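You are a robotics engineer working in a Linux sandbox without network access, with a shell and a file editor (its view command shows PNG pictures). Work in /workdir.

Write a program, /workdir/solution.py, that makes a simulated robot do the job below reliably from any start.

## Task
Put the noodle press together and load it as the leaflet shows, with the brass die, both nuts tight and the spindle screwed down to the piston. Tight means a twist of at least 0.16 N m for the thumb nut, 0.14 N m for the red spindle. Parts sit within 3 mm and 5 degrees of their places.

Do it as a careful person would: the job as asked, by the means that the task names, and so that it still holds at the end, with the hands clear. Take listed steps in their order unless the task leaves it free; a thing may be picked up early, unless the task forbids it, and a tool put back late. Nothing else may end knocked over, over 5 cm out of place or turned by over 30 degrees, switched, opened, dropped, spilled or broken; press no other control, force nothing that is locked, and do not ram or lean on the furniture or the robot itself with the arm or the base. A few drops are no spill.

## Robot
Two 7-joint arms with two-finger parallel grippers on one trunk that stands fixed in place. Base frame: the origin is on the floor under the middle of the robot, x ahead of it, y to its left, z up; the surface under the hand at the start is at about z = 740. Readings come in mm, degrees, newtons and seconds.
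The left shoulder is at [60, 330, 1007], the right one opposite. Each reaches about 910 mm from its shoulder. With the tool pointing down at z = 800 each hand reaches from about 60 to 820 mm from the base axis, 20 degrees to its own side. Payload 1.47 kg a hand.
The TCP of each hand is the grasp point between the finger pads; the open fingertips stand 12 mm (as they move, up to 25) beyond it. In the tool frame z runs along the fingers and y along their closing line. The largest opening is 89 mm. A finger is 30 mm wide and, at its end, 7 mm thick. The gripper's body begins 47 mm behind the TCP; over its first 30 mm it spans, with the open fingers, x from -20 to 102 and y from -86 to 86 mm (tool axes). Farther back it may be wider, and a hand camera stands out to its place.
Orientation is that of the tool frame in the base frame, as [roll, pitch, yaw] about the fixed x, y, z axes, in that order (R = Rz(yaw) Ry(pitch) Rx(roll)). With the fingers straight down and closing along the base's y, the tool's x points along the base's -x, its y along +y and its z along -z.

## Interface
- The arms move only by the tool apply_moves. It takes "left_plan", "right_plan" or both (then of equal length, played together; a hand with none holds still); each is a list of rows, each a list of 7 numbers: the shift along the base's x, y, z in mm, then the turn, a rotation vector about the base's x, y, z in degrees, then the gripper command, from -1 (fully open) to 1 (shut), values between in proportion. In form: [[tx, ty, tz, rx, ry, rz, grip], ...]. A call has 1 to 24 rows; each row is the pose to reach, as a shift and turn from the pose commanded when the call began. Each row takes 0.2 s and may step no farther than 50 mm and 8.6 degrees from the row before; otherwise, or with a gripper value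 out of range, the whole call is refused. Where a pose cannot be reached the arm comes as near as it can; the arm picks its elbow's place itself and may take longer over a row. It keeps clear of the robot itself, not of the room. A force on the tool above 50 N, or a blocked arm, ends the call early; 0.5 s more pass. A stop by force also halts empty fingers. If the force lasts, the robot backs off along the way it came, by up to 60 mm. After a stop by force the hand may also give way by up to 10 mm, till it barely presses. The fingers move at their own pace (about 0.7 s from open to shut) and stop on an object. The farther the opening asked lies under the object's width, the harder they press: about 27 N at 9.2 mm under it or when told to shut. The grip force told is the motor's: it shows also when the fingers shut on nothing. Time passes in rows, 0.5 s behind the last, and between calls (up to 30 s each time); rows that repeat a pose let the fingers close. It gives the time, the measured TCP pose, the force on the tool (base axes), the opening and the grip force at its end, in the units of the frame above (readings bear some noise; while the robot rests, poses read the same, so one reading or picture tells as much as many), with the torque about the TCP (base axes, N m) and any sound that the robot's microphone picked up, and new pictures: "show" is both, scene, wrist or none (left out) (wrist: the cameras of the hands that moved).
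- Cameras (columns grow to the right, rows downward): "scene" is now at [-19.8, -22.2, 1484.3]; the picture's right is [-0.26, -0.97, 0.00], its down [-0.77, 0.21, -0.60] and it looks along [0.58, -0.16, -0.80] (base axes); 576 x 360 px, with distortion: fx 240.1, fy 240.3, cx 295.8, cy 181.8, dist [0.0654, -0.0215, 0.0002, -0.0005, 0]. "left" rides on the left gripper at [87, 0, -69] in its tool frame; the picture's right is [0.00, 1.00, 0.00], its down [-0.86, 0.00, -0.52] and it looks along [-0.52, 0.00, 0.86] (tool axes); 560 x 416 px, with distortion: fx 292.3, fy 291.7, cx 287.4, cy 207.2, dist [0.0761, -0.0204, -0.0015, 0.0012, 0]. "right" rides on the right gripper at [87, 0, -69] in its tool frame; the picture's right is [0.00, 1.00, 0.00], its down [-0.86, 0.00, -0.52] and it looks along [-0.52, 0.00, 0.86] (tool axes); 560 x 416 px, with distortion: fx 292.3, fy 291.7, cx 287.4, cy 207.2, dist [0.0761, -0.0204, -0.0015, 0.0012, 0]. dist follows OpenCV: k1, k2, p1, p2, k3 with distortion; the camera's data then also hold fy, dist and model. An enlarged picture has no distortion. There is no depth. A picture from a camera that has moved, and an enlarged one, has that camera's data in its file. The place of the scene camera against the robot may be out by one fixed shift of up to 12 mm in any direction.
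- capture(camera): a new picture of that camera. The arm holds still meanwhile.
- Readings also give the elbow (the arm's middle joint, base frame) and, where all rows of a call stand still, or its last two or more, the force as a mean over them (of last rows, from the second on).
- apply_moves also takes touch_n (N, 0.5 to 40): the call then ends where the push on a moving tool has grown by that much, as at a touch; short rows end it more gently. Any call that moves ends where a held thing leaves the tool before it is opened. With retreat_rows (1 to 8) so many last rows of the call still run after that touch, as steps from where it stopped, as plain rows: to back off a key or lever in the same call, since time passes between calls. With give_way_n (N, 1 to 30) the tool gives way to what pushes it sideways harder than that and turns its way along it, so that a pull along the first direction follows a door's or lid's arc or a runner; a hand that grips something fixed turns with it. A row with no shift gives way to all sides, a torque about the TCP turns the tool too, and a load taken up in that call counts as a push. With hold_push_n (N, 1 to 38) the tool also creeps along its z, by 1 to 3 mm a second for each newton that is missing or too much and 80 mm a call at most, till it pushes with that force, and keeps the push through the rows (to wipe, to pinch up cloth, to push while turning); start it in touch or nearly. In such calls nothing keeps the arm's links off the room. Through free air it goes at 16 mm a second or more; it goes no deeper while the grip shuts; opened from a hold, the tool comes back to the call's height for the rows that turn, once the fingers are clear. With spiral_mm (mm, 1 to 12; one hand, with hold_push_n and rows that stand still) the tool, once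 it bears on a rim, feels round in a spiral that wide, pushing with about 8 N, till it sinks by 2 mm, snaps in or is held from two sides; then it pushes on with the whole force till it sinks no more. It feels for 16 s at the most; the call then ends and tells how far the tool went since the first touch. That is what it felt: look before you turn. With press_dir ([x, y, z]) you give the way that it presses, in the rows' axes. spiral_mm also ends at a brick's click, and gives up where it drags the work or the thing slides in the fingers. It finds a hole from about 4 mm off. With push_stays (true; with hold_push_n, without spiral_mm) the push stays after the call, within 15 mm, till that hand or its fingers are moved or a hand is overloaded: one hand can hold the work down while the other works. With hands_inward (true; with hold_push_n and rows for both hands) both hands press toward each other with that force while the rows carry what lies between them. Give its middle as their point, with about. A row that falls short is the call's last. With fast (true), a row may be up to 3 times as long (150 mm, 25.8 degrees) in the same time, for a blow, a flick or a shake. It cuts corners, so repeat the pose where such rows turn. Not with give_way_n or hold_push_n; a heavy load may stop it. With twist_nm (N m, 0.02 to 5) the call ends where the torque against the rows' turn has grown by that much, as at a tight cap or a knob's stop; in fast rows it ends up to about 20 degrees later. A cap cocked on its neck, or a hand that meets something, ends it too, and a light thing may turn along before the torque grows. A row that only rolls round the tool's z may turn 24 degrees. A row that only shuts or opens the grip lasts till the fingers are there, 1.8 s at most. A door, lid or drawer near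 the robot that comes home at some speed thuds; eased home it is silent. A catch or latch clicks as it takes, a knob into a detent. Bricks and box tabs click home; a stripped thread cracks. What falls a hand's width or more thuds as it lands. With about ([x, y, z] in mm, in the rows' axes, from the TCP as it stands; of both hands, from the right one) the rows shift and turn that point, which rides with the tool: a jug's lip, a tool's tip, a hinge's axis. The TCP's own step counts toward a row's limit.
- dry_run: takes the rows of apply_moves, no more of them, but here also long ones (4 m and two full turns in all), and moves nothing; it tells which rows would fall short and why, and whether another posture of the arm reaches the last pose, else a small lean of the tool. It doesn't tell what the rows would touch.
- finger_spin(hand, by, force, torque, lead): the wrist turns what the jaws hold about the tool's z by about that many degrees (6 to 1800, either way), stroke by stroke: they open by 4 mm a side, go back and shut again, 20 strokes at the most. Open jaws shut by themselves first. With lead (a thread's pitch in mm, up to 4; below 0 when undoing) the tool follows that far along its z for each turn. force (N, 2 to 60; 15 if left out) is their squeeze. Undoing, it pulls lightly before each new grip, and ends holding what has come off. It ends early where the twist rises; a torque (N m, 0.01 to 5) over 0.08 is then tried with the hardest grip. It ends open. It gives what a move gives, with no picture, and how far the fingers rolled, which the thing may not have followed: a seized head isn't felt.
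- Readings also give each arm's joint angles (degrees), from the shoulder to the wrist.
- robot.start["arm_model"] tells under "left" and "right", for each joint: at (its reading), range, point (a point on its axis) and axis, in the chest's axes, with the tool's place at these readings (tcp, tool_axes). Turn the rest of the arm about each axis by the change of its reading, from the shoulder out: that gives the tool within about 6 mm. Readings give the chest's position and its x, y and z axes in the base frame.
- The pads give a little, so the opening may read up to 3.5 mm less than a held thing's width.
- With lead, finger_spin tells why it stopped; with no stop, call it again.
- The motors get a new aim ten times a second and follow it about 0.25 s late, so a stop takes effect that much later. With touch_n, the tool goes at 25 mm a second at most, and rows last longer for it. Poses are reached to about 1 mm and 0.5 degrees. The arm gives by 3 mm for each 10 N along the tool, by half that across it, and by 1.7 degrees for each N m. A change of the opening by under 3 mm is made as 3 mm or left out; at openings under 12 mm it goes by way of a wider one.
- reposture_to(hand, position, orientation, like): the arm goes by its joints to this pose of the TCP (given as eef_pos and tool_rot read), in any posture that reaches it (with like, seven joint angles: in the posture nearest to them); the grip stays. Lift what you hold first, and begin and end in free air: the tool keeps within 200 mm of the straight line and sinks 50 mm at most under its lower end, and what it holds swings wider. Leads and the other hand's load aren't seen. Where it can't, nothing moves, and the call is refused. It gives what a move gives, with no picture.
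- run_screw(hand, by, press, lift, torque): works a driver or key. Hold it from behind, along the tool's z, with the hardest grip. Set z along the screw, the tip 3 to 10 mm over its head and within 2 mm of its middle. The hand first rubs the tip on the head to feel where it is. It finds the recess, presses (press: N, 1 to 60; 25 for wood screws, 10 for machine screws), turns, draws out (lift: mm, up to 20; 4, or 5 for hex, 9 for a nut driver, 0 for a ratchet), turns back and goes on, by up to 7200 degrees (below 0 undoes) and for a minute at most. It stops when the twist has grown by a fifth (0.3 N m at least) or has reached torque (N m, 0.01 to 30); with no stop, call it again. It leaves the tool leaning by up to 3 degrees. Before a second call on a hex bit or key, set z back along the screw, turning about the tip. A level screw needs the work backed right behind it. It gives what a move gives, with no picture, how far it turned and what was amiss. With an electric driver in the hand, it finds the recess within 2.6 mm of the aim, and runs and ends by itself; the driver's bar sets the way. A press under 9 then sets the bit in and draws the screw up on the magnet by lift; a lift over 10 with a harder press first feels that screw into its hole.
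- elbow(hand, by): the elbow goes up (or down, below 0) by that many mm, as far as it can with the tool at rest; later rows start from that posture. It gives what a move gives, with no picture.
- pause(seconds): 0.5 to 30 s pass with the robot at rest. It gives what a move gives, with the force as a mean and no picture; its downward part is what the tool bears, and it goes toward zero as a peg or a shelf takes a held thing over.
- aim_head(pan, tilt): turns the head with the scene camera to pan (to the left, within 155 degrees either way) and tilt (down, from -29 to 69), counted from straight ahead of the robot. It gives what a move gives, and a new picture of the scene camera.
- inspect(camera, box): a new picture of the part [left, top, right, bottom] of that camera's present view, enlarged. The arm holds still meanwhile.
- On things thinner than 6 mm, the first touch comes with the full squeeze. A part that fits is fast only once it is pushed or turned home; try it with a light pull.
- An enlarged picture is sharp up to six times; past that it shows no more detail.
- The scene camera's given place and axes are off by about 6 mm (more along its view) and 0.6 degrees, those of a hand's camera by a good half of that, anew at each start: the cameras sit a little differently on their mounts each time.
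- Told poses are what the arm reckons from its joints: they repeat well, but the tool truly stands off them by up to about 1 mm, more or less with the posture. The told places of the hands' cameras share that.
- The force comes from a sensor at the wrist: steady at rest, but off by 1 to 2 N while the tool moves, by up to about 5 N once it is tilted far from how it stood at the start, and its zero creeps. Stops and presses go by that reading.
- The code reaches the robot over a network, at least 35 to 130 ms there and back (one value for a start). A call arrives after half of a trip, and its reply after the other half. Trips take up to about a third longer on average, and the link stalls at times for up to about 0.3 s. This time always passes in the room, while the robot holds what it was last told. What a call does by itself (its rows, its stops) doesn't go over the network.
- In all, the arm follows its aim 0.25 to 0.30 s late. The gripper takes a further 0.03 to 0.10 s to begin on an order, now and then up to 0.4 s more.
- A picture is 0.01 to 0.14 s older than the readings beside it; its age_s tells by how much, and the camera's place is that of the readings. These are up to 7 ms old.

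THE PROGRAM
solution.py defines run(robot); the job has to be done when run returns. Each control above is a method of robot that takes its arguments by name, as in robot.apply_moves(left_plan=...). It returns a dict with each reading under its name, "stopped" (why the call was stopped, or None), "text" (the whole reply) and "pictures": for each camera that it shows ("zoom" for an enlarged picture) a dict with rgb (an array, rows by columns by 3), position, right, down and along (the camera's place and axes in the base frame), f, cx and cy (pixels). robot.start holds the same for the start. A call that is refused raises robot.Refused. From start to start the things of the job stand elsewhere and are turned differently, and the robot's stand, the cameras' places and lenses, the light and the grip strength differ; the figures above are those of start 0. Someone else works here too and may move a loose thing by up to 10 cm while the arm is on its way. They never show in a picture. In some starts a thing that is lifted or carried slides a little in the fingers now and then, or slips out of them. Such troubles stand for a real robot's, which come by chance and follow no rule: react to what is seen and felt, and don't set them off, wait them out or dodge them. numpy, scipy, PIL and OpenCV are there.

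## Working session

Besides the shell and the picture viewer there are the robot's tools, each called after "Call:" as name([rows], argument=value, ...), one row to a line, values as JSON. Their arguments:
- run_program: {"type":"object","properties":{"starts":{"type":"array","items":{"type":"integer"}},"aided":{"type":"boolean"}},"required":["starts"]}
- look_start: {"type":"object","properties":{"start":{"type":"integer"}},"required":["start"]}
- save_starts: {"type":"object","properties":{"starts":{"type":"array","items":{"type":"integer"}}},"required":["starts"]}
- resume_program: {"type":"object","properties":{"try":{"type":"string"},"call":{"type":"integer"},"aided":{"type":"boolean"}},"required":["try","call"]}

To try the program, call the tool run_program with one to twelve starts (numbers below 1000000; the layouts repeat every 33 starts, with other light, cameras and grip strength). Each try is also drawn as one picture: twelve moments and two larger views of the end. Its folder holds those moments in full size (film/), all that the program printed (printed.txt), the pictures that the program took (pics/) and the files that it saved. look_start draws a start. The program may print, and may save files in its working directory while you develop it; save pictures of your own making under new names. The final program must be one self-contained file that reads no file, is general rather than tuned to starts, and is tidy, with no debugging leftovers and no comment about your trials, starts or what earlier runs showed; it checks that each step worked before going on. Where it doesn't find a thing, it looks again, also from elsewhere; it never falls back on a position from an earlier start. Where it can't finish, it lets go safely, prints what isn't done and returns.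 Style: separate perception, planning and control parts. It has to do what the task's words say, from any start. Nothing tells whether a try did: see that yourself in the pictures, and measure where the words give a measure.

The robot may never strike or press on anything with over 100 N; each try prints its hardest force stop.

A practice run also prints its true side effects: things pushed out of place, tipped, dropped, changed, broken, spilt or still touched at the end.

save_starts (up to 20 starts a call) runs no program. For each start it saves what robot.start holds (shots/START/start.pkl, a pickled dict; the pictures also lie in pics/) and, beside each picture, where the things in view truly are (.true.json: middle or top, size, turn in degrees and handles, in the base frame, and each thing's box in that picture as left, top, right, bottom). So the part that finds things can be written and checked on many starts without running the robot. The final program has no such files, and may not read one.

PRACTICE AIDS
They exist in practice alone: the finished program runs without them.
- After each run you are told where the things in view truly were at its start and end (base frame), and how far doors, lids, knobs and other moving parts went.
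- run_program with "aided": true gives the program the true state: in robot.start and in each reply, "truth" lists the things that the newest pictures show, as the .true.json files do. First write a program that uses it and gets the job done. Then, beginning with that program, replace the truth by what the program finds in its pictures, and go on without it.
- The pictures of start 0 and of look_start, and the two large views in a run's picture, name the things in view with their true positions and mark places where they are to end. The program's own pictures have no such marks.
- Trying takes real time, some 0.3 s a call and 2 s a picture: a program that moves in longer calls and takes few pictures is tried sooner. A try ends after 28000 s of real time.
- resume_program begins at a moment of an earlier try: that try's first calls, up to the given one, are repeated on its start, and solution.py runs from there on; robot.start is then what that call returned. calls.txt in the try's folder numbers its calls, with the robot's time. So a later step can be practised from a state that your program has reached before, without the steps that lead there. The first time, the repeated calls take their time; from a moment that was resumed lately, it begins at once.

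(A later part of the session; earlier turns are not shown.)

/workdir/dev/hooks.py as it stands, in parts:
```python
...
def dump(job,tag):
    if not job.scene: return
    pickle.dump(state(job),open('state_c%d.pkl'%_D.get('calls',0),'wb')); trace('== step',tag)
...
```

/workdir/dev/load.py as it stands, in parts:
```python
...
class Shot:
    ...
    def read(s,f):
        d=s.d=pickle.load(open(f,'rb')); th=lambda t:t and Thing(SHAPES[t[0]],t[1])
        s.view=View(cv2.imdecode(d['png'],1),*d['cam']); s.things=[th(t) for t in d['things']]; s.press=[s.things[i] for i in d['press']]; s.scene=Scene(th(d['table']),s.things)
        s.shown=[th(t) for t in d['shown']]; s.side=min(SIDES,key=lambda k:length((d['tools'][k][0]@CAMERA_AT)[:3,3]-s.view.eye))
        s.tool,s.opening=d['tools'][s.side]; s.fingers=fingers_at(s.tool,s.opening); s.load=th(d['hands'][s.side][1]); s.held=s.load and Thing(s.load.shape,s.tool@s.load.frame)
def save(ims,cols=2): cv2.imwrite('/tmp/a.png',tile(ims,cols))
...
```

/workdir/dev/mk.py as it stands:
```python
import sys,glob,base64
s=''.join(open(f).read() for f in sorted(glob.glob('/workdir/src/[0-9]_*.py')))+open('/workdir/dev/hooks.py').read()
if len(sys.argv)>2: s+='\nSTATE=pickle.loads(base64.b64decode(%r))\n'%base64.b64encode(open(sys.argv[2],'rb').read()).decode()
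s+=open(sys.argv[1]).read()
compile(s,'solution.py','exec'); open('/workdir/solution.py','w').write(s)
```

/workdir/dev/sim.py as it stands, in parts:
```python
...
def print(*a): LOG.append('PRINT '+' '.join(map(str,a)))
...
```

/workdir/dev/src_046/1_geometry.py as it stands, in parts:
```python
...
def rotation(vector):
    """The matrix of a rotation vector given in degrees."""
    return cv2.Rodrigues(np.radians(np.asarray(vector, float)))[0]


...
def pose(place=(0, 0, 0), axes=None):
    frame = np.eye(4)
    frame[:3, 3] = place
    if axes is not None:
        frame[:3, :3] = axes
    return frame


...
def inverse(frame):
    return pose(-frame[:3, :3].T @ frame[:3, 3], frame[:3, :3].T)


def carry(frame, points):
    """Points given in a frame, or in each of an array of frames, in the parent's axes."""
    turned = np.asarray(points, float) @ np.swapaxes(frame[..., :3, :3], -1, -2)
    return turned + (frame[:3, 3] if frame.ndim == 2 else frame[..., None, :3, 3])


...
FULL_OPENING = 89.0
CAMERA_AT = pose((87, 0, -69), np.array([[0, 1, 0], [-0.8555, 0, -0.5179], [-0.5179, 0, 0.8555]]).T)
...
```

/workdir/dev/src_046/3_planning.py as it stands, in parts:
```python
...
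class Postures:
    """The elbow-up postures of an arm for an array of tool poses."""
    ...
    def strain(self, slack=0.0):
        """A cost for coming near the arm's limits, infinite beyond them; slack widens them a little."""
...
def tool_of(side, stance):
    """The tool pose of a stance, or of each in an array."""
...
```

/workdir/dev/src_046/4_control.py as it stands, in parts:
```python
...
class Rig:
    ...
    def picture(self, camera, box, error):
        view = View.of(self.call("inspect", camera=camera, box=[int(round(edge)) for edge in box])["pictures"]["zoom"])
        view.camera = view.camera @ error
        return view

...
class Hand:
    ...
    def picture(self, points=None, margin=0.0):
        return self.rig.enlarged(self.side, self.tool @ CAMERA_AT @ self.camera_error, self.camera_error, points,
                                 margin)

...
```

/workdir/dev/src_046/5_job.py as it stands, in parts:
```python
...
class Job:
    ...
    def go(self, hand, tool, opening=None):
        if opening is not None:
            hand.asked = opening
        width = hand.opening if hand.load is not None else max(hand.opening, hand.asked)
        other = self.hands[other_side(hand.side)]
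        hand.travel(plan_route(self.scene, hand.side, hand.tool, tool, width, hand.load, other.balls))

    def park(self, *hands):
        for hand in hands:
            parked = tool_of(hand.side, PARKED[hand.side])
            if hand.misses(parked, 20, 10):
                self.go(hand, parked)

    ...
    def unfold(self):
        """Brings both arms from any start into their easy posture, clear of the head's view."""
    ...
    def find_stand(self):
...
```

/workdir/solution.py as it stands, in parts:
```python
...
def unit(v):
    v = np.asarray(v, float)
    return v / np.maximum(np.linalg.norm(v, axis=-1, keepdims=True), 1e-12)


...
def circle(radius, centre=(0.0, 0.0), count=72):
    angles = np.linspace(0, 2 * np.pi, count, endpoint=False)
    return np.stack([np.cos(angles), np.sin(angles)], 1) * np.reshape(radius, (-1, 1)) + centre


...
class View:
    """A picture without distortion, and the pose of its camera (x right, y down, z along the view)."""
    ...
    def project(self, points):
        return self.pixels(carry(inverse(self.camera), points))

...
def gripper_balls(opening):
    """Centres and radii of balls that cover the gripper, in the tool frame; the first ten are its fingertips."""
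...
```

```bash
cd /workdir && cat dev/x1.py; echo ------; cat dev/x9.py; echo -----; cat dev/xlib.py | head -50; echo ----; cat dev/final.py; sed -n 1,140p src/1_geometry.py
```

```text
_run=run
def run(robot):
    t0=time.time()
    try: _run(robot)
    except Exception: print(traceback.format_exc()[-700:])
    print('real %.0f cpu %.0f'%(time.time()-t0,time.process_time()))
------
# dev only: lay the dough on its side first, then do the job as far as the piston
def run(robot):
    t0=time.time(); job=Job(robot); del STEPS[6:]
    try:
        job.survey()
        def tip():
            job.find(DOUGH); t=job.loose(DOUGH)[0]
            if lean(t.frame)>45: return
            picks=Holds(job.scene,DOUGH,t.frame,Z*LIFT,[t]); r=np.random.default_rng(int(t.centre[0]))
            spots=free_spots(job.scene,DOUGH,90,[t],4,t.centre)
            spots=[DOUGH.resting(90,r.uniform(0,360),carry(s,DOUGH.middle)[:2]) for s in spots[1:]]
            way=min((w for s in spots for w in best_carries([picks,Holds(job.scene,DOUGH,s,Z*LIFT,[t])])),key=lambda w:w.cost)
            job.lay_down(job.pick(t,way,picks.shift),way.frames[1]); job.forget(job.loose(DOUGH)[0]); job.find(DOUGH)
        job.persist(tip); print('tipped')
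        job.complete(); print('done')
    except Exception: print(traceback.format_exc()[-700:])
    for hand in job.hands.values(): job.persist(job.withdraw,hand)
    print('real %.0f'%(time.time()-t0))
-----
import numpy as np, cv2, pickle, math
from scipy.spatial.transform import Rotation as Rot
np.set_printoptions(precision=2,suppress=True,linewidth=160)
def Rz(a): return Rot.from_euler('z',a,degrees=True).as_matrix()
def Ry(a): return Rot.from_euler('y',a,degrees=True).as_matrix()
def Rx(a): return Rot.from_euler('x',a,degrees=True).as_matrix()
def down(yaw,pitch=0,roll=0):
    "tool x (camera side) points to azimuth yaw"
    return Rz(yaw)@Rx(180)@Ry(pitch)@Rx(roll)
CAMP=np.array([87.,0,-69]); CAMZ=np.array([-0.5179,0,0.8555])
class X:
    def __init__(s,robot):
        s.r=robot; s.o=robot.start; s.g={'left':-1,'right':-1}; s.shots=[]
    def pose(s,h):
        return np.array(s.o[h+'_eef_pos'],float),Rot.from_euler('xyz',s.o[h+'_tool_rot'],degrees=True).as_matrix()
    def up(s,o):
        if 'left_eef_pos' in o: s.o=o
        if o.get('stopped'): print('STOP',o['stopped'])
        return o
    def move(s,h,p=None,R=None,g=None,step=40,astep=8,hold=1,rv=None,**kw):
        p0,R0=s.pose(h)
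        p=p0 if p is None else np.array(p,float); R=R0 if R is None else R
        if g is not None: s.g[h]=g
        rv=Rot.from_matrix(R@R0.T).as_rotvec(degrees=True) if rv is None else np.array(rv,float)
        d=p-p0
        n=max(1,int(np.ceil(max(np.linalg.norm(d)/step,np.linalg.norm(rv)/astep))))
        done=0
        while done<n:
            k=min(22,n-done)
            rows=[list(d*i/n)+list(rv*i/n)+[s.g[h]] for i in range(1,k+1)]
            done+=k
            if done==n: rows+=[rows[-1]]*hold
            o=s.up(s.r.apply_moves(**{h+'_plan':[[float(v) for v in r] for r in rows]},**kw))
            if o['stopped']: break
        return o
    def grip(s,h,w):
        s.g[h]=float(np.clip(1-2*w/89,-1,1))
        return s.up(s.r.apply_moves(**{h+'_plan':[[0,0,0,0,0,0,s.g[h]]]*3}))
    def look(s,h,target,dist,R):
        p=np.array(target,float)-R@(CAMP+CAMZ*dist)
        return s.move(h,p,R,hold=2)
    def zoom(s,cam,box,tag=''):
        o=s.r.inspect(camera=cam,box=[int(b) for b in box]); pic=o['pictures']['zoom']
        s.shots.append((tag,cam,pic,s.pose(cam) if cam!='scene' else None)); return pic
    def cap(s,cam,tag=''):
        o=s.r.capture(camera=cam); pic=o['pictures'][cam]
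        s.shots.append((tag,cam,pic,s.pose(cam) if cam!='scene' else None)); return pic
    def save(s): pickle.dump(s.shots,open('shots.pkl','wb'))
    def show(s,h,tag=''):
        o=s.o; print(tag,h,'t',o['t'],o[h+'_eef_pos'],o[h+'_tool_rot'],'F',o[h+'_ft_force'],'T',o[h+'_torque'],'w',o[h+'_grip_width'],o[h+'_gripper_force'],'q',o[h+'_joint angles'])
----
"""Builds the clean program: python3 dev/final.py [target]"""
import ast,glob,sys,re,builtins
s=''.join(open(f).read() for f in sorted(glob.glob('/workdir/src/[0-9]_*.py')))
lines=s.split('\n'); drop=set()
for n in ast.walk(ast.parse(s)):
    if isinstance(n,ast.Expr) and isinstance(n.value,ast.Call) and getattr(n.value.func,'id','') in('trace','show','dump'):
        drop|=set(range(n.lineno-1,n.end_lineno))
s='\n'.join(l for i,l in enumerate(lines) if i not in drop)
s=re.sub(r'\n{4,}','\n\n\n',s)
tree=ast.parse(s)
loads={n.id for n in ast.walk(tree) if isinstance(n,ast.Name) and isinstance(n.ctx,ast.Load)}
attrs={n.attr for n in ast.walk(tree) if isinstance(n,ast.Attribute) and isinstance(n.ctx,ast.Load)}
known=set(dir(builtins))
for n in ast.walk(tree):
    if isinstance(n,(ast.FunctionDef,ast.ClassDef)):
        known.add(n.name)
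        if n.name not in loads|attrs and n.name not in('run','__init__'): print('unused def',n.name)
    if isinstance(n,ast.alias):
        a=n.asname or n.name; known.add(a)
        if a not in loads: print('unused import',a)
    if isinstance(n,ast.Name) and isinstance(n.ctx,ast.Store):
        known.add(n.id)
        if n.id not in loads|attrs and n.id!='_': print('unused name',n.id,n.lineno)
    if isinstance(n,ast.Attribute) and isinstance(n.ctx,ast.Store) and n.attr not in attrs: print('unused attribute',n.attr)
    if isinstance(n,ast.arg): known.add(n.arg)
    if isinstance(n,ast.ExceptHandler) and n.name: known.add(n.name)
    if isinstance(n,ast.FunctionDef):
        used={m.id for m in ast.walk(n) if isinstance(m,ast.Name) and isinstance(m.ctx,ast.Load)}
        for v in ({m.id for m in ast.walk(n) if isinstance(m,ast.Name) and isinstance(m.ctx,ast.Store)}|{a.arg for a in n.args.args})-used-{'_','self','cls'}: print('unused local',v,'in',n.name)
print('undefined',loads-known); L=s.split('\n'); print(len(L),'lines, longest',max(map(len,L)),'over 120:',sum(len(l)>120 for l in L),'over 140:',sum(len(l)>140 for l in L))
open(sys.argv[1] if len(sys.argv)>1 else '/workdir/solution.py','w').write(s)

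# ======================================================================================
# Geometry
# ======================================================================================

TABLE_Z = 740.0
X, Y, Z = np.eye(3)


def unit(v):
    v = np.asarray(v, float)
    return v / np.maximum(np.linalg.norm(v, axis=-1, keepdims=True), 1e-12)


def length(v):
    return float(np.linalg.norm(v))


def dot(a, b):
    return (a * b).sum(-1)


def wrap(degrees):
    return (degrees + 180.0) % 360.0 - 180.0


def bearing(v):
    return math.degrees(math.atan2(v[1], v[0]))


def angle_between(a, b):
    return math.degrees(math.acos(np.clip(unit(a) @ unit(b), -1.0, 1.0)))


def rotation(vector):
    """The matrix of a rotation vector given in degrees."""
    return cv2.Rodrigues(np.radians(np.asarray(vector, float)))[0]


def rotation_vector(matrix):
    return Rotation.from_matrix(matrix).as_rotvec(degrees=True)


def pose(place=(0, 0, 0), axes=None):
    frame = np.eye(4)
    frame[:3, 3] = place
    if axes is not None:
        frame[:3, :3] = axes
    return frame


def turn(vector):
    return pose(axes=rotation(vector))


def inverse(frame):
    return pose(-frame[:3, :3].T @ frame[:3, 3], frame[:3, :3].T)


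def carry(frame, points):
    """Points given in a frame, or in each of an array of frames, in the parent's axes."""
    turned = np.asarray(points, float) @ np.swapaxes(frame[..., :3, :3], -1, -2)
    return turned + (frame[:3, 3] if frame.ndim == 2 else frame[..., None, :3, 3])


def shifted(frame, shift):
    return pose(shift) @ frame


def backed(tool, way):
    """A tool's pose after it has drawn back along its own axis."""
    return tool @ pose(Z * -way)


def turned_about(frame, point, vector):
    """The frame after a turn about a point, both given in the parent's axes."""
    return pose(point) @ turn(vector) @ pose(-np.asarray(point, float)) @ frame


def stepped(start, end, step, turn_step):
    """Frames on the straight way between two frames, without the first."""
    shift, vector = end[:3, 3] - start[:3, 3], rotation_vector(end[:3, :3] @ start[:3, :3].T)
    count = max(1, math.ceil(length(shift) / step), math.ceil(length(vector) / turn_step))
    return [pose(start[:3, 3] + shift * share, rotation(vector * share) @ start[:3, :3])
            for share in np.arange(1, count + 1) / count]


def swing(start, end):
    """The shortest rotation vector that takes one direction to another."""
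    return unit(np.cross(start, end)) * angle_between(start, end)


def lean(frame):
    return angle_between(frame[:3, 2], Z)


def circle(radius, centre=(0.0, 0.0), count=72):
    angles = np.linspace(0, 2 * np.pi, count, endpoint=False)
    return np.stack([np.cos(angles), np.sin(angles)], 1) * np.reshape(radius, (-1, 1)) + centre


def rounded_box(half_x, half_y, radius):
    corners = []
    for quarter, signs in enumerate([(1, 1), (-1, 1), (-1, -1), (1, -1)]):
        angles = np.radians(90 * quarter + np.linspace(0, 90, 6))
        centre = np.multiply(signs, (half_x - radius, half_y - radius))
        corners.append(centre + radius * np.stack([np.cos(angles), np.sin(angles)], 1))
    return np.vstack(corners)


class Section:
    """Tabulated signed distance to a flat figure."""

    def __init__(self, outline, holes=(), step=0.25):
        outline = np.asarray(outline, float)
        self.step = step
        self.low, self.high = outline.min(0) - 25.0, outline.max(0) + 25.0
        size = np.ceil((self.high - self.low) / step).astype(int) + 1
        mask = np.zeros(size[::-1], np.uint8)
        for figure, value in [(outline, 1)] + [(hole, 0) for hole in holes]:
            cv2.fillPoly(mask, [np.round((figure - self.low) / step * 16).astype(np.int32)], value, shift=4)
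        outside, inside = (cv2.distanceTransform(m, cv2.DIST_L2, 5) for m in (1 - mask, mask))
        self.table = (outside - inside) * step

    def distance(self, u, v):
        near_u, near_v = np.clip(u, self.low[0], self.high[0]), np.clip(v, self.low[1], self.high[1])
        inner = self.table[((near_v - self.low[1]) / self.step + 0.5).astype(int),
                           ((near_u - self.low[0]) / self.step + 0.5).astype(int)]
        return inner + 0.8 * np.hypot(u - near_u, v - near_v)


def lathed(profile, x=0.0):
    """Distance function of a solid of revolution; its (radius, height) profile starts and ends on the axis."""
    profile = np.asarray(profile, float)
    section = Section(np.vstack([profile, profile[::-1] * (-1, 1)]))
    return lambda p: section.distance(np.hypot(p[..., 0] - x, p[..., 1]), p[..., 2])


def tube(inner, outer, low, high):
    section = Section([(inner, low), (outer, low), (outer, high), (inner, high)])
```

```bash
cd /workdir && cat > dev/x10.py <<'EOF'
# dev only: look at the right hand's camera mount with the left camera
def run(robot):
    job=Job(robot)
    try:
        job.unfold(); job.find_stand()
        L,R=job.hands['left'],job.hands['right']
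        out=[]
        for k,(stance,slant) in enumerate((((480,-150,1080,0,0,25),90),((480,-190,1080,0,0,-65),90),((480,-150,1080,0,0,-20),60),((480,-170,1080,40,0,-65),90))):
            job.park(L)
            job.go(R,tool_of('right',stance),FULL_OPENING)
            target=carry(R.tool,(65,0,-85))
            tools=[]
            for roll in range(0,360,10):
                axes=rotation(Z*-90)@rotation(Y*(180-slant))@rotation(Z*roll)
                tools.append(pose(target-290*axes[:,2],axes)@inverse(CAMERA_AT))
            tools=np.array(tools); c=Postures('left',tools).strain(0.5)
            print(k,c.min())
            job.go(L,tools[c.argmin()],FULL_OPENING)
            v=L.picture(target[None],75)
            out.append((v.rgb,v.camera,v.f,*v.centre,R.tool))
        pickle.dump(out,open('cam.pkl','wb'))
    except Exception: print(traceback.format_exc()[-900:]); pickle.dump(out,open('cam.pkl','wb'))
EOF
python3 dev/mk.py dev/x10.py
```

```text
(no output)
```

Call:
run_program(starts=[0], aided=true)

```text
start 0: the program ran to its end; ended at 64 s after 29 calls; force stops 0; side effects: none; picture: runs/050_start0/film.png
truly, at the start (base frame, mm): noodle press stand middle [527.0, -68.0, 847.0], turned -38.0 degrees; noodle dish middle [409.0, 132.0, 759.0], turned -108.0 degrees; wooden cradle middle [597.0, 170.0, 748.0], turned 113.0 degrees; brass die middle [427.0, 242.0, 750.0], turned -3.0 degrees; steel barrel middle [350.0, 17.0, 775.0], turned -12.0 degrees; rice dough middle [606.0, -266.0, 766.0], turned 71.0 degrees; piston middle [326.0, -216.0, 757.0], turned -176.0 degrees; cross bar middle [430.0, -273.0, 749.0], turned -83.0 degrees; thumb nut middle [457.0, -500.0, 748.0], turned -42.0 degrees; thumb nut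 middle [326.0, -95.0, 748.0], turned -90.0 degrees; red spindle middle [296.0, -316.0, 756.0], turned 177.0 degrees; spindle rest middle [504.0, -440.0, 755.0], turned -100.0 degrees; dough board middle [325.0, -423.0, 742.0], turned -100.0 degrees; slotted steel die middle [451.0, 316.0, 750.0], turned -100.0 degrees
truly, at the end (base frame, mm): noodle press stand middle [527.0, -68.0, 847.0], turned -38.0 degrees; noodle dish middle [409.0, 132.0, 759.0], turned -108.0 degrees; wooden cradle middle [597.0, 170.0, 748.0], turned 113.0 degrees; brass die middle [427.0, 242.0, 750.0], turned -3.0 degrees; steel barrel middle [350.0, 17.0, 775.0], turned -12.0 degrees; rice dough middle [606.0, -266.0, 766.0], turned 71.0 degrees; piston middle [326.0, -216.0, 757.0], turned -176.0 degrees; cross bar middle [430.0, -273.0, 749.0], turned -83.0 degrees; thumb nut middle [457.0, -500.0, 748.0], turned -42.0 degrees; thumb nut middle [326.0, -95.0, 748.0], turned -90.0 degrees; red spindle middle [296.0, -316.0, 756.0], turned 177.0 degrees; spindle rest middle [504.0, -440.0, 755.0], turned -100.0 degrees; dough board middle [325.0, -423.0, 742.0], turned -100.0 degrees
0 0.2565775903957154
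1 0.2516584534586259
2 0.0
3 0.24917272648072297
```

```bash
cd /workdir && cp dev/sol_046.py solution.py && export OMP_NUM_THREADS=1 && cat > /tmp/c.py <<'EOF'
exec(open('/workdir/dev/load.py').read())
ims=[]
for rgb,cam,f,cx,cy,tool in pickle.load(open('runs/050_start0/cam.pkl','rb')):
    v=View(rgb,cam,f,cx,cy); im=((rgb/255.)**.55*255).astype(np.uint8)[...,::-1].copy()
    C,Rr=gripper_balls(89)
    for c,r in zip(C,Rr):
        if c[0]>30 or r>=30:
            p=carry(tool,c); d=carry(inverse(v.camera),p)[2]
            cv2.circle(im,tuple(v.project(p).astype(int)),int(r*f/d),(0,255,0),1,cv2.LINE_AA)
    print(tool[:3,:3].T@unit(v.eye-carry(tool,(87,0,-69))),im.shape)
    ims.append(im)
save(ims,2)
EOF
python3 /tmp/c.py
```

```text
[-0.1  -0.99 -0.06] (414, 560, 3)
[ 0.99 -0.13 -0.06] (414, 560, 3)
[ 0.52 -0.65 -0.56] (414, 560, 3)
[ 0.72 -0.35  0.6 ] (414, 560, 3)
```

View /tmp/a.png

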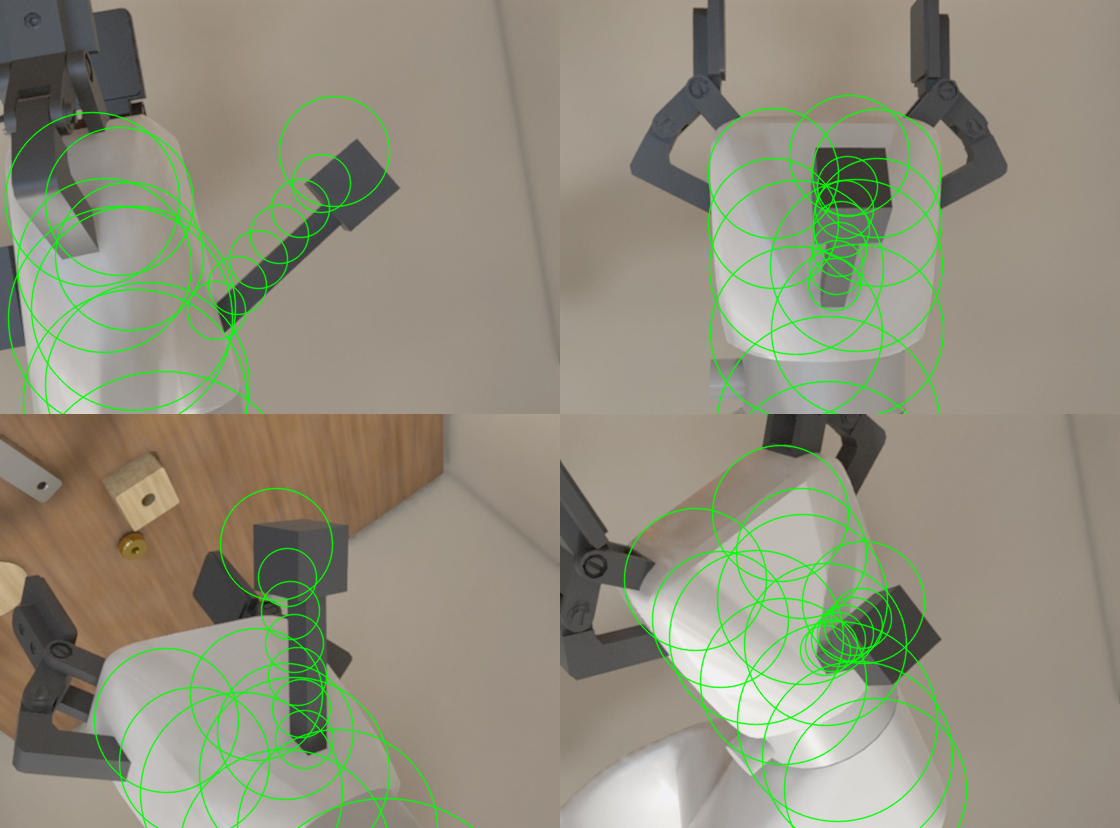

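```bash
cd /workdir && export OMP_NUM_THREADS=1 && grep -n "CAMERA_AT =" -A2 src/*.py; cat > /tmp/c.py <<'EOF'
exec(open('/workdir/dev/load.py').read())
ims=[]
cube=carry(CAMERA_AT,list(itertools.product((-12.5,12.5),(-12.5,12.5),(-1.5,-26.5))))
print(cube, cube.mean(0))
B=[(*carry(CAMERA_AT,(0,0,-14)),22)]+[(82-45*s,0,-91-37*s,10) for s in np.linspace(0,1,6)]
for rgb,cam,f,cx,cy,tool in pickle.load(open('runs/050_start0/cam.pkl','rb')):
    v=View(rgb,cam,f,cx,cy); im=((rgb/255.)**.55*255).astype(np.uint8)[...,::-1].copy()
    C,Rr=gripper_balls(89)
    for c,r in list(zip(C,Rr))+[(np.array(b[:3]),-b[3]) for b in B]:
        if r<0 or c[0]<30 and r>10:
            p=carry(tool,c); d=carry(inverse(v.camera),p)[2]
            cv2.circle(im,tuple(v.project(p).astype(int)),int(abs(r)*f/d),(0,255,0) if r<0 else (255,128,0),1,cv2.LINE_AA)
    for p in v.project(carry(tool,cube)): cv2.circle(im,tuple(p.astype(int)),3,(0,0,255),-1)
    ims.append(im)
save(ims,2)
EOF
python3 /tmp/c.py
```

```text
src/1_geometry.py:443:CAMERA_AT = pose((87, 0, -69), np.array([[0, 1, 0], [-0.8555, 0, -0.5179], [-0.5179, 0, 0.8555]]).T)
src/1_geometry.py-444-
src/1_geometry.py-445-
[[ 98.47 -12.5  -63.81]
 [111.42 -12.5  -85.2 ]
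 [ 77.08 -12.5  -76.76]
 [ 90.03 -12.5  -98.14]
 [ 98.47  12.5  -63.81]
 [111.42  12.5  -85.2 ]
 [ 77.08  12.5  -76.76]
 [ 90.03  12.5  -98.14]] [ 94.25   0.   -80.98]
```

View /tmp/a.png

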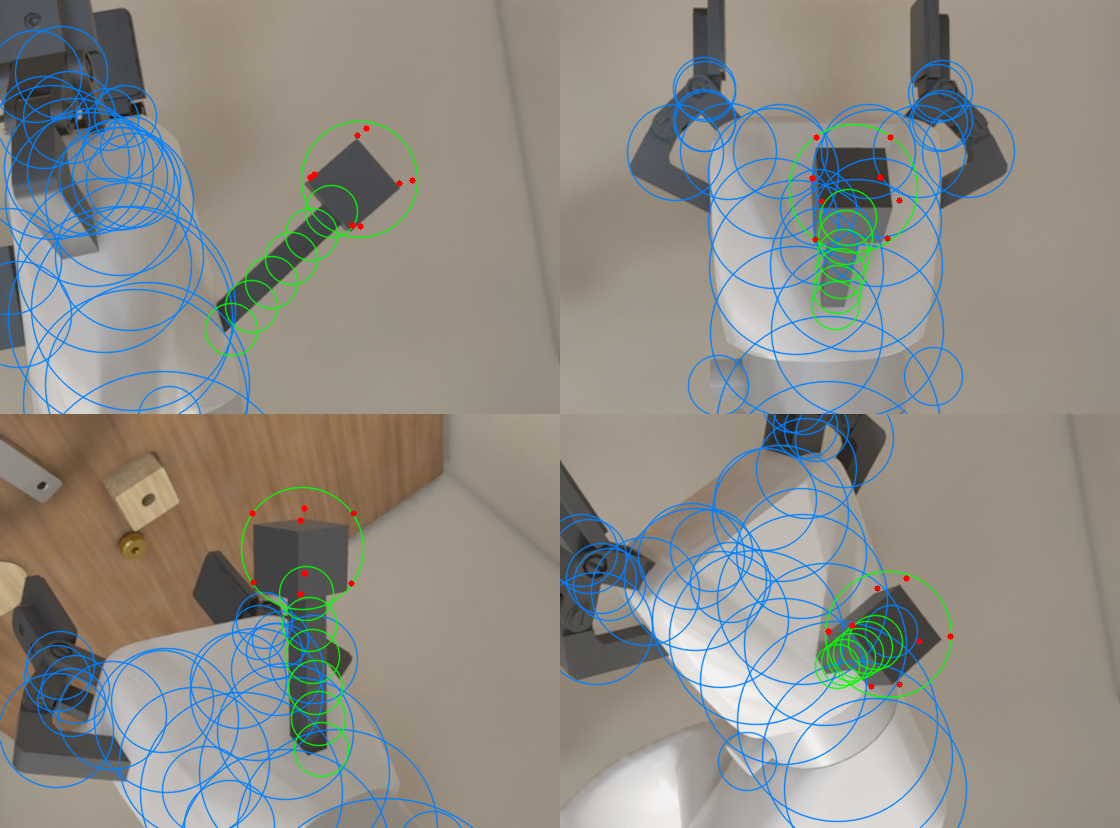

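```bash
cd /workdir && grep -c "isn't seen in" runs/*/printed.txt | grep -v ":0"; sed -n 268,284p src/5_job.py; cat runs/04[3-7]*/printed.txt runs/039*/printed.txt | grep setback | sed 's/[0-9]\+ mm/N mm/' | sort | uniq -c | sort -rn; sed -n 140,260p src/1_geometry.py
```

```text
runs/024_start3/printed.txt:10
runs/043_start106/printed.txt:1
runs/045_start106/printed.txt:1
runs/047_start121/printed.txt:32
        return hand

    def pick(self, thing, way, lift):
        """Takes a thing with the hand and grip of a plan, and lifts it."""
        hand = self.reach_for(thing, way)
        hand.close_on(thing.shape, thing.frame @ way.grip.frame, way.grip.width)
        hand.load, self.failed_puts = Thing(thing.shape, inverse(hand.tool) @ thing.frame), 0
        self.scene.things.remove(thing)
        if hand.straight(shifted(hand.tool, lift), 10, rest=1, **({} if thing.lies_on_table else {"touch_n": 15.0})):
            self.scene.things.append(hand.held)
            hand.let_go()
            raise Trouble(f"the {thing.shape.name} is caught on something")
        if self.measure_load(hand) > 12 or grip_depth(hand.load, hand.opening) < 4.5:
            self.lay_down(hand)
            raise Trouble(f"the {thing.shape.name} slid in the fingers and is taken anew")
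        return hand

     31 setback: the dish isn't seen in the left hand
     16 setback: no hand can bring the dough to its place
     11 setback: the spindle doesn't catch its thread
     10 setback: the spindle lies differently than seen before
      7 setback: the barrel lies differently than seen before
      6 setback: the spindle has caught on one side
      6 setback: the dough slipped in the left hand
      6 setback: the dish lies differently than seen before
      5 setback: the spindle doesn't go in; it stays N mm too high
      4 setback: the brass die slipped in the left hand
      3 setback: the thumb nut slipped in the right hand
      3 setback: the spindle slipped in the right hand
      3 setback: the fingers met something on their way to the dish
      3 setback: the fingers didn't close on the dish
      3 setback: the fingers didn't close on the barrel
      3 setback: the cradle lies differently than seen before
      2 setback: the thumb nut slipped in the left hand
      2 setback: the piston slipped in the right hand
      2 setback: the piston lies differently than seen before
      2 setback: the fingers met something on their way to the cradle
      2 setback: the fingers didn't close on the spindle
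      2 setback: the fingers didn't close on the piston
      2 setback: the dough isn't seen in the left hand
      2 setback: the cradle slipped in the left hand
      1 setback: the thumb nut has caught on one side
      1 setback: the spindle slipped in the left hand
      1 setback: the spindle isn't where it was seen
      1 setback: the piston slipped in the left hand
      1 setback: the left arm stopped: stopped in row 12 (left hand): the force on the tool passed its limit at 58 N (the readings are from after the stop); the commanded pose is now the measured one
      1 setback: the left arm stopped: stopped in row 1 (left hand): the arm was blocked (hand on something outside); the commanded pose is now the measured one
      1 setback: the fingers met something on their way to the spindle
      1 setback: the fingers didn't close on the cradle
      1 setback: the fingers didn't close on the brass die
      1 setback: the dough slipped in the right hand
      1 setback: the dish slipped in the left hand
      1 setback: the dish has slid in the fingers
      1 setback: the cross bar slipped in the right hand
      1 setback: the cross bar slipped in the left hand
      1 setback: the cradle has slid in the fingers
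      1 setback: the cradle has caught on one side
      1 setback: the cradle can't be put as it sits in the fingers
      1 setback: the brass die lies differently than seen before
      1 setback: the barrel slipped in the right hand
      1 setback: the barrel slipped in the left hand
      1 setback: the barrel isn't where it was seen
    section = Section([(inner, low), (outer, low), (outer, high), (inner, high)])
    return lambda p: section.distance(np.hypot(p[..., 0], p[..., 1]), p[..., 2])


def slab(outline, low, high, holes=(), step=0.25):
    section = Section(outline, holes, step)

    def distance(p):
        side = section.distance(p[..., 0], p[..., 1])
        face = np.maximum(low - p[..., 2], p[..., 2] - high)
        return np.hypot(np.maximum(side, 0), np.maximum(face, 0)) + np.minimum(np.maximum(side, face), 0)
    return distance


def block(low, high):
    middle, half = np.add(low, high) / 2, np.abs(np.subtract(high, low)) / 2

    def distance(p):
        beyond = np.abs(p - middle) - half
        return np.linalg.norm(np.maximum(beyond, 0), axis=-1) + np.minimum(beyond.max(-1), 0)
    return distance


def loop(outline, height, weight=1.0, spacing=2.5):
    """A closed level edge, as rows of point, tangent and the weight it has in a fit."""
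    closed = np.vstack([outline, outline[:1]])
    run = np.concatenate([[0], np.cumsum(np.linalg.norm(np.diff(closed, axis=0), axis=1))])
    at = np.linspace(0, run[-1], max(20, int(run[-1] / spacing)), endpoint=False)

    def point(s):
        return np.stack([np.interp(s % run[-1], run, closed[:, 0]), np.interp(s % run[-1], run, closed[:, 1]),
                         np.full(len(s), float(height))], 1)
    return np.hstack([point(at), unit(point(at + 0.4) - point(at - 0.4)), np.full((len(at), 1), weight)])


def ring(radius, height, weight=1.0, x=0.0):
    return loop(circle(radius, (x, 0.0), 180), height, weight)


def patch(outline, height):
    return np.hstack([outline, np.full((len(outline), 1), float(height))])


class Shape:
    """A rigid thing in its own frame: z is up and its foot is at z = 0 when it stands as in the press.

    edges: its sharp edges; shafts: (x, radius, low, high, weight) of upright cylinders, which show an outline;
    spots: points on its faces that show its colour; period: the turn about z after which it looks the same;
    tilts: the turns about its x axis with which it may rest on the table, the usual one first;
    squash: the factor by which its shafts are narrowed along y.
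    """

    def __init__(self, name, solids, edges, shafts=(), spots=(), colour=None, period=0, tilts=(0,), squash=1.0):
        self.name, self.solids, self.shafts, self.colour = name, solids, shafts, colour
        self.period, self.tilts, self.squash = period, tilts, squash
        self.edges = np.vstack(edges)
        self.spots = np.vstack(spots)
        hoops = [patch(circle(radius, (x, 0), 12), z) for x, radius, low, high, _ in shafts
                 for z in np.linspace(low, high, 2 + int((high - low) / 12))]
        self.skin = np.vstack([self.edges[::2, :3]] + hoops)
        self.height = self.skin[:, 2].max()
        self.middle = np.array([0.0, 0.0, self.height / 2])
        self.radius = np.linalg.norm(self.skin - self.middle, axis=1).max()
        self._contours = {}

    def resting(self, tilt, yaw=0.0, place=(0.0, 0.0), roll=0.0, floor=TABLE_Z):
        """Its frame when it rests on a level floor with its middle over a place."""
        frame = pose(axes=rotation(Z * yaw) @ rotation(X * tilt) @ rotation(Z * roll))
        height = floor - (carry(frame, self.skin)[:, 2].min() if tilt else 0.0)
        return shifted(frame, np.append(np.subtract(place, carry(frame, self.middle)[:2]), height))

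    def yaws(self, tilt, step):
        """The turns about the vertical in which it looks different."""
        span = 360 if tilt % 180 else self.period
        return np.linspace(0, span, max(1, round(span / step)), endpoint=False)

    def distance(self, points):
        return np.min([solid(points) for solid in self.solids], axis=0)

    def contour(self, eye):
        """All edges and outlines for an eye at this place, hidden ones included."""
        rows = [self.edges]
        for x, radius, low, high, weight in self.shafts:
            heights = np.arange(low + 1.0, high - 0.5, 2.5)
            towards = (eye[0] - x, eye[1] / self.squash)
            spread = math.acos(min(1.0, radius / max(length(towards), 1e-6)))
            for side in (-spread, spread):
                angle = math.atan2(towards[1], towards[0]) + side
                rows.append([(x + radius * math.cos(angle), self.squash * radius * math.sin(angle), z, 0, 0, 1, weight)
                             for z in heights])
        return np.vstack(rows)

    def seen_from(self, direction):
        """The visible contour and colour spots for a far eye, kept per direction."""
        key = tuple(np.round(unit(direction) * 5))
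        if key not in self._contours:
            eye = self.middle + 8 * max(self.radius, 100) * unit(key)
            contour = self.contour(eye)
            self._contours[key] = (contour[in_sight(contour[:, :3], eye, self.distance)],
                                   self.spots[in_sight(self.spots, eye, self.distance)])
        return self._contours[key]


def in_sight(points, eye, distance):
    """Which points an eye sees past the solids of a distance function."""
    rays = unit(eye - points)
    far = np.minimum(np.linalg.norm(eye - points, axis=1) - 20.0, 320.0)
    run, free = np.full(len(points), 0.8), np.ones(len(points), bool)
    live = np.arange(len(points))
    for count in range(60):
        gap = distance(points[live] + rays[live] * run[live, None])
        free[live[gap < -0.45]] = False
        run[live] += np.maximum(gap, 0.7 + 0.04 * count)
        live = live[free[live] & (run[live] < far[live])]
        if not len(live):
            break
    return free


class Thing:
    """A shape at a pose."""
```

```bash
cd /workdir && grep -h "^\[.*\] load " runs/04[0-6]*/log.txt runs/03[4-8]*/log.txt | awk '{for(i=1;i<=NF;i++) if($i=="depth") print $(i-1)}' | sort -n | awk '{a[NR]=$1} END{print NR; for(i=1;i<=25;i++) printf "%s ",a[i]; print ""; print a[int(NR*.05)],a[int(NR/2)]}'; sed -n 425,479p src/1_geometry.py; cat src/0_head.py
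```

```text
2156
0.23 0.43 0.44 0.44 0.44 0.45 0.46 0.46 0.47 0.47 0.48 0.48 0.49 0.50 0.50 0.50 0.51 0.51 0.51 0.52 0.52 0.52 0.52 0.52 0.52 
0.62 0.80
    edges = loop(np.array([(front, right), (-front, right), (-front, 500), (front, 500)]), 0, spacing=12)
    edges = edges[edges[:, 1] < 499]
    edges[edges[:, 0] < front + 1, 2] = -25
    spots = [(x, y, 0) for x in (front + 20, -front - 25) for y in np.linspace(right + 25, 450, 10)]
    spots += [(x, right + 25, 0) for x in np.linspace(-270, 270, 7)]
    solids = [lambda p: np.minimum(-front - p[..., 0], p[..., 1] - right) + 5,
              block((front, 740, -50), (-front, 1500, 110))]
    return Shape("table", solids, [edges], (), [np.array(spots)], "teak", 360)


LEAFLET, TABLE = model_leaflet(), model_table()
STAND, DISH, CRADLE, BARREL, DOUGH = model_stand(), model_dish(), model_cradle(), model_barrel(), model_dough()
DIE, STEEL_DIE = model_die("brass die", "brass"), model_die("steel die", "steel")
PISTON, BAR, NUT, SPINDLE = model_piston(), model_bar(), model_nut(), model_spindle()
REST, BOARD = model_rest(), model_board()

# The gripper, in the tool frame.
FULL_OPENING = 89.0
CAMERA_AT = pose((87, 0, -69), np.array([[0, 1, 0], [-0.8555, 0, -0.5179], [-0.5179, 0, 0.8555]]).T)


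def fingertip(opening):
    """How far the fingertips stand beyond the TCP; the linkage swings them forward as they close."""
    return math.sqrt(55.0 ** 2 - (opening / 2 - 9.0) ** 2) - 30.0


def finger_blocks(opening):
    half, tip = opening / 2, fingertip(opening)
    blocks = []
    for side in (-1, 1):
        blocks += [((-15.5, side * half, tip - 38), (15.5, side * (half + 6), tip)),
                   ((-10, side * (half + 6), tip - 50), (10, side * (half + 12.5), tip - 7.5)),
                   ((-15, side * half, tip - 70), (15, side * (half + 20), tip - 38))]
    return blocks


def pad_points(opening, spacing):
    """A grid of points just before each of the two pads."""
    return np.array([[(x, side * (opening / 2 - 1), fingertip(opening) - back)
                      for x in np.arange(-15, 15.1, 1.5 * spacing) for back in np.arange(0, 30, spacing)]
                     for side in (-1, 1)])


def grip_depth(load, opening):
    """How far in from the pads' borders a thing in the tool frame still bears on them."""
    pads = pad_points(opening, 1.0)
    depths = np.minimum(15 - np.abs(pads[0, :, 0]), fingertip(opening) - pads[0, :, 2])
    return max(depths[gaps < max(gaps.min(), 0) + 1.0].max() for gaps in load.distance(pads))


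def fingers_at(tool, opening):
    """Distance function of the two fingers."""
    solids, back = [block(low, high) for low, high in finger_blocks(opening)], inverse(tool)
    return lambda points: np.min([solid(carry(back, points)) for solid in solids], axis=0)

"""Puts the rice noodle press together and loads it, in the order of its leaflet.

The file has five parts:
  geometry    frames, and models of the parts, the gripper and the room
  perception  finds the parts in pictures by laying their models over the edges seen
  planning    postures, clearances, grasps and routes
  control     arm motions, guarded descents, gripping and screwing
  the job     the leaflet's steps, each with its check and its remedies

Lengths are in mm, angles in degrees, poses are 4 x 4 matrices in the base frame.
"""
import collections
import contextlib
import functools
import itertools
import math

import cv2
import numpy as np
from numpy.lib.stride_tricks import sliding_window_view
from scipy.spatial.distance import cdist
from scipy.spatial.transform import Rotation


class Trouble(Exception):
    """A step didn't work; the text says what was seen or felt. If it is final, another try won't help."""

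    def __init__(self, text, final=False):
        super().__init__(text)
        self.final = final
```

```bash
cd /workdir && cat dev/ed.py; grep -n "def move_together" -A8 src/*.py; sed -n 260,290p src/1_geometry.py; grep -c "spindle" runs/04[367]*/printed.txt runs/039*/printed.txt | grep -v ":1$"; grep -n "let_go" src/*.py
```

```text
class Ed:
    def __init__(s,p): s.p='/workdir/'+p; s.s=open(s.p).read()
    def __enter__(s): return s
    def __exit__(s,t,*a):
        if t is None: open(s.p,'w').write(s.s)
    def r(s,a,b):
        assert a in s.s,a
        s.s=s.s.replace(a,b)
    def span(s,a,b,new):
        i=s.s.index(a); j=s.s.index(b,i) if b else len(s.s); s.s=s.s[:i]+new+s.s[j:]
src/1_geometry.py:281:def move_together(things, frame):
src/1_geometry.py-282-    """Moves the first of some things to a frame, and the others with it."""
src/1_geometry.py-283-    motion = frame @ np.linalg.inv(things[0].frame)
src/1_geometry.py-284-    motion = pose(motion[:3, 3], rotation(rotation_vector(motion[:3, :3])))
src/1_geometry.py-285-    for thing in things:
src/1_geometry.py-286-        thing.frame = motion @ thing.frame
src/1_geometry.py-287-
src/1_geometry.py-288-
src/1_geometry.py-289-POST_X, POST_TOP, RECESS = 80.0, 215.0, 24.0
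    """A shape at a pose."""

    def __init__(self, shape, frame, score=0.0):
        self.shape, self.frame, self.score = shape, frame, score

    @property
    def centre(self):
        return carry(self.frame, self.shape.middle)

    @property
    def skin(self):
        return carry(self.frame, self.shape.skin)

    @property
    def lies_on_table(self):
        return self.skin[:, 2].min() < TABLE_Z + 8.0

    def distance(self, points):
        return self.shape.distance((points - self.frame[:3, 3]) @ self.frame[:3, :3])


def move_together(things, frame):
    """Moves the first of some things to a frame, and the others with it."""
    motion = frame @ np.linalg.inv(things[0].frame)
    motion = pose(motion[:3, 3], rotation(rotation_vector(motion[:3, :3])))
    for thing in things:
        thing.frame = motion @ thing.frame


POST_X, POST_TOP, RECESS = 80.0, 215.0, 24.0

runs/043_start103/printed.txt:2
runs/043_start107/printed.txt:3
runs/043_start108/printed.txt:2
runs/046_start202/printed.txt:3
runs/047_start111/printed.txt:18
runs/047_start114/printed.txt:2
runs/047_start116/printed.txt:3
runs/047_start122/printed.txt:5
runs/039_start22/printed.txt:2
runs/039_start23/printed.txt:2
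runs/039_start28/printed.txt:2
runs/039_start30/printed.txt:7
runs/039_start31/printed.txt:3
src/4_control.py:211:    def let_go(self):
src/5_job.py:278:            hand.let_go()
src/5_job.py:325:        hand.let_go()
src/5_job.py:340:        giver.let_go()
src/5_job.py:504:        hand.let_go()
src/5_job.py:572:            hand.let_go()
src/5_job.py:634:                hand.let_go()
src/5_job.py:636:                hand.let_go()
```

```bash
cd /workdir && export OMP_NUM_THREADS=1 && mkdir -p /tmp/old && sed 's#/workdir/src/#/workdir/dev/src_046/#' dev/load.py > /tmp/old/load.py && sed 's#/workdir/dev/load.py#/tmp/old/load.py#' dev/sim.py > /tmp/old/sim.py && (nohup python3 /tmp/old/sim.py 0 50 > /tmp/sim_old.txt 2>&1 &) ; sleep 2; echo started
```

```text
started
```

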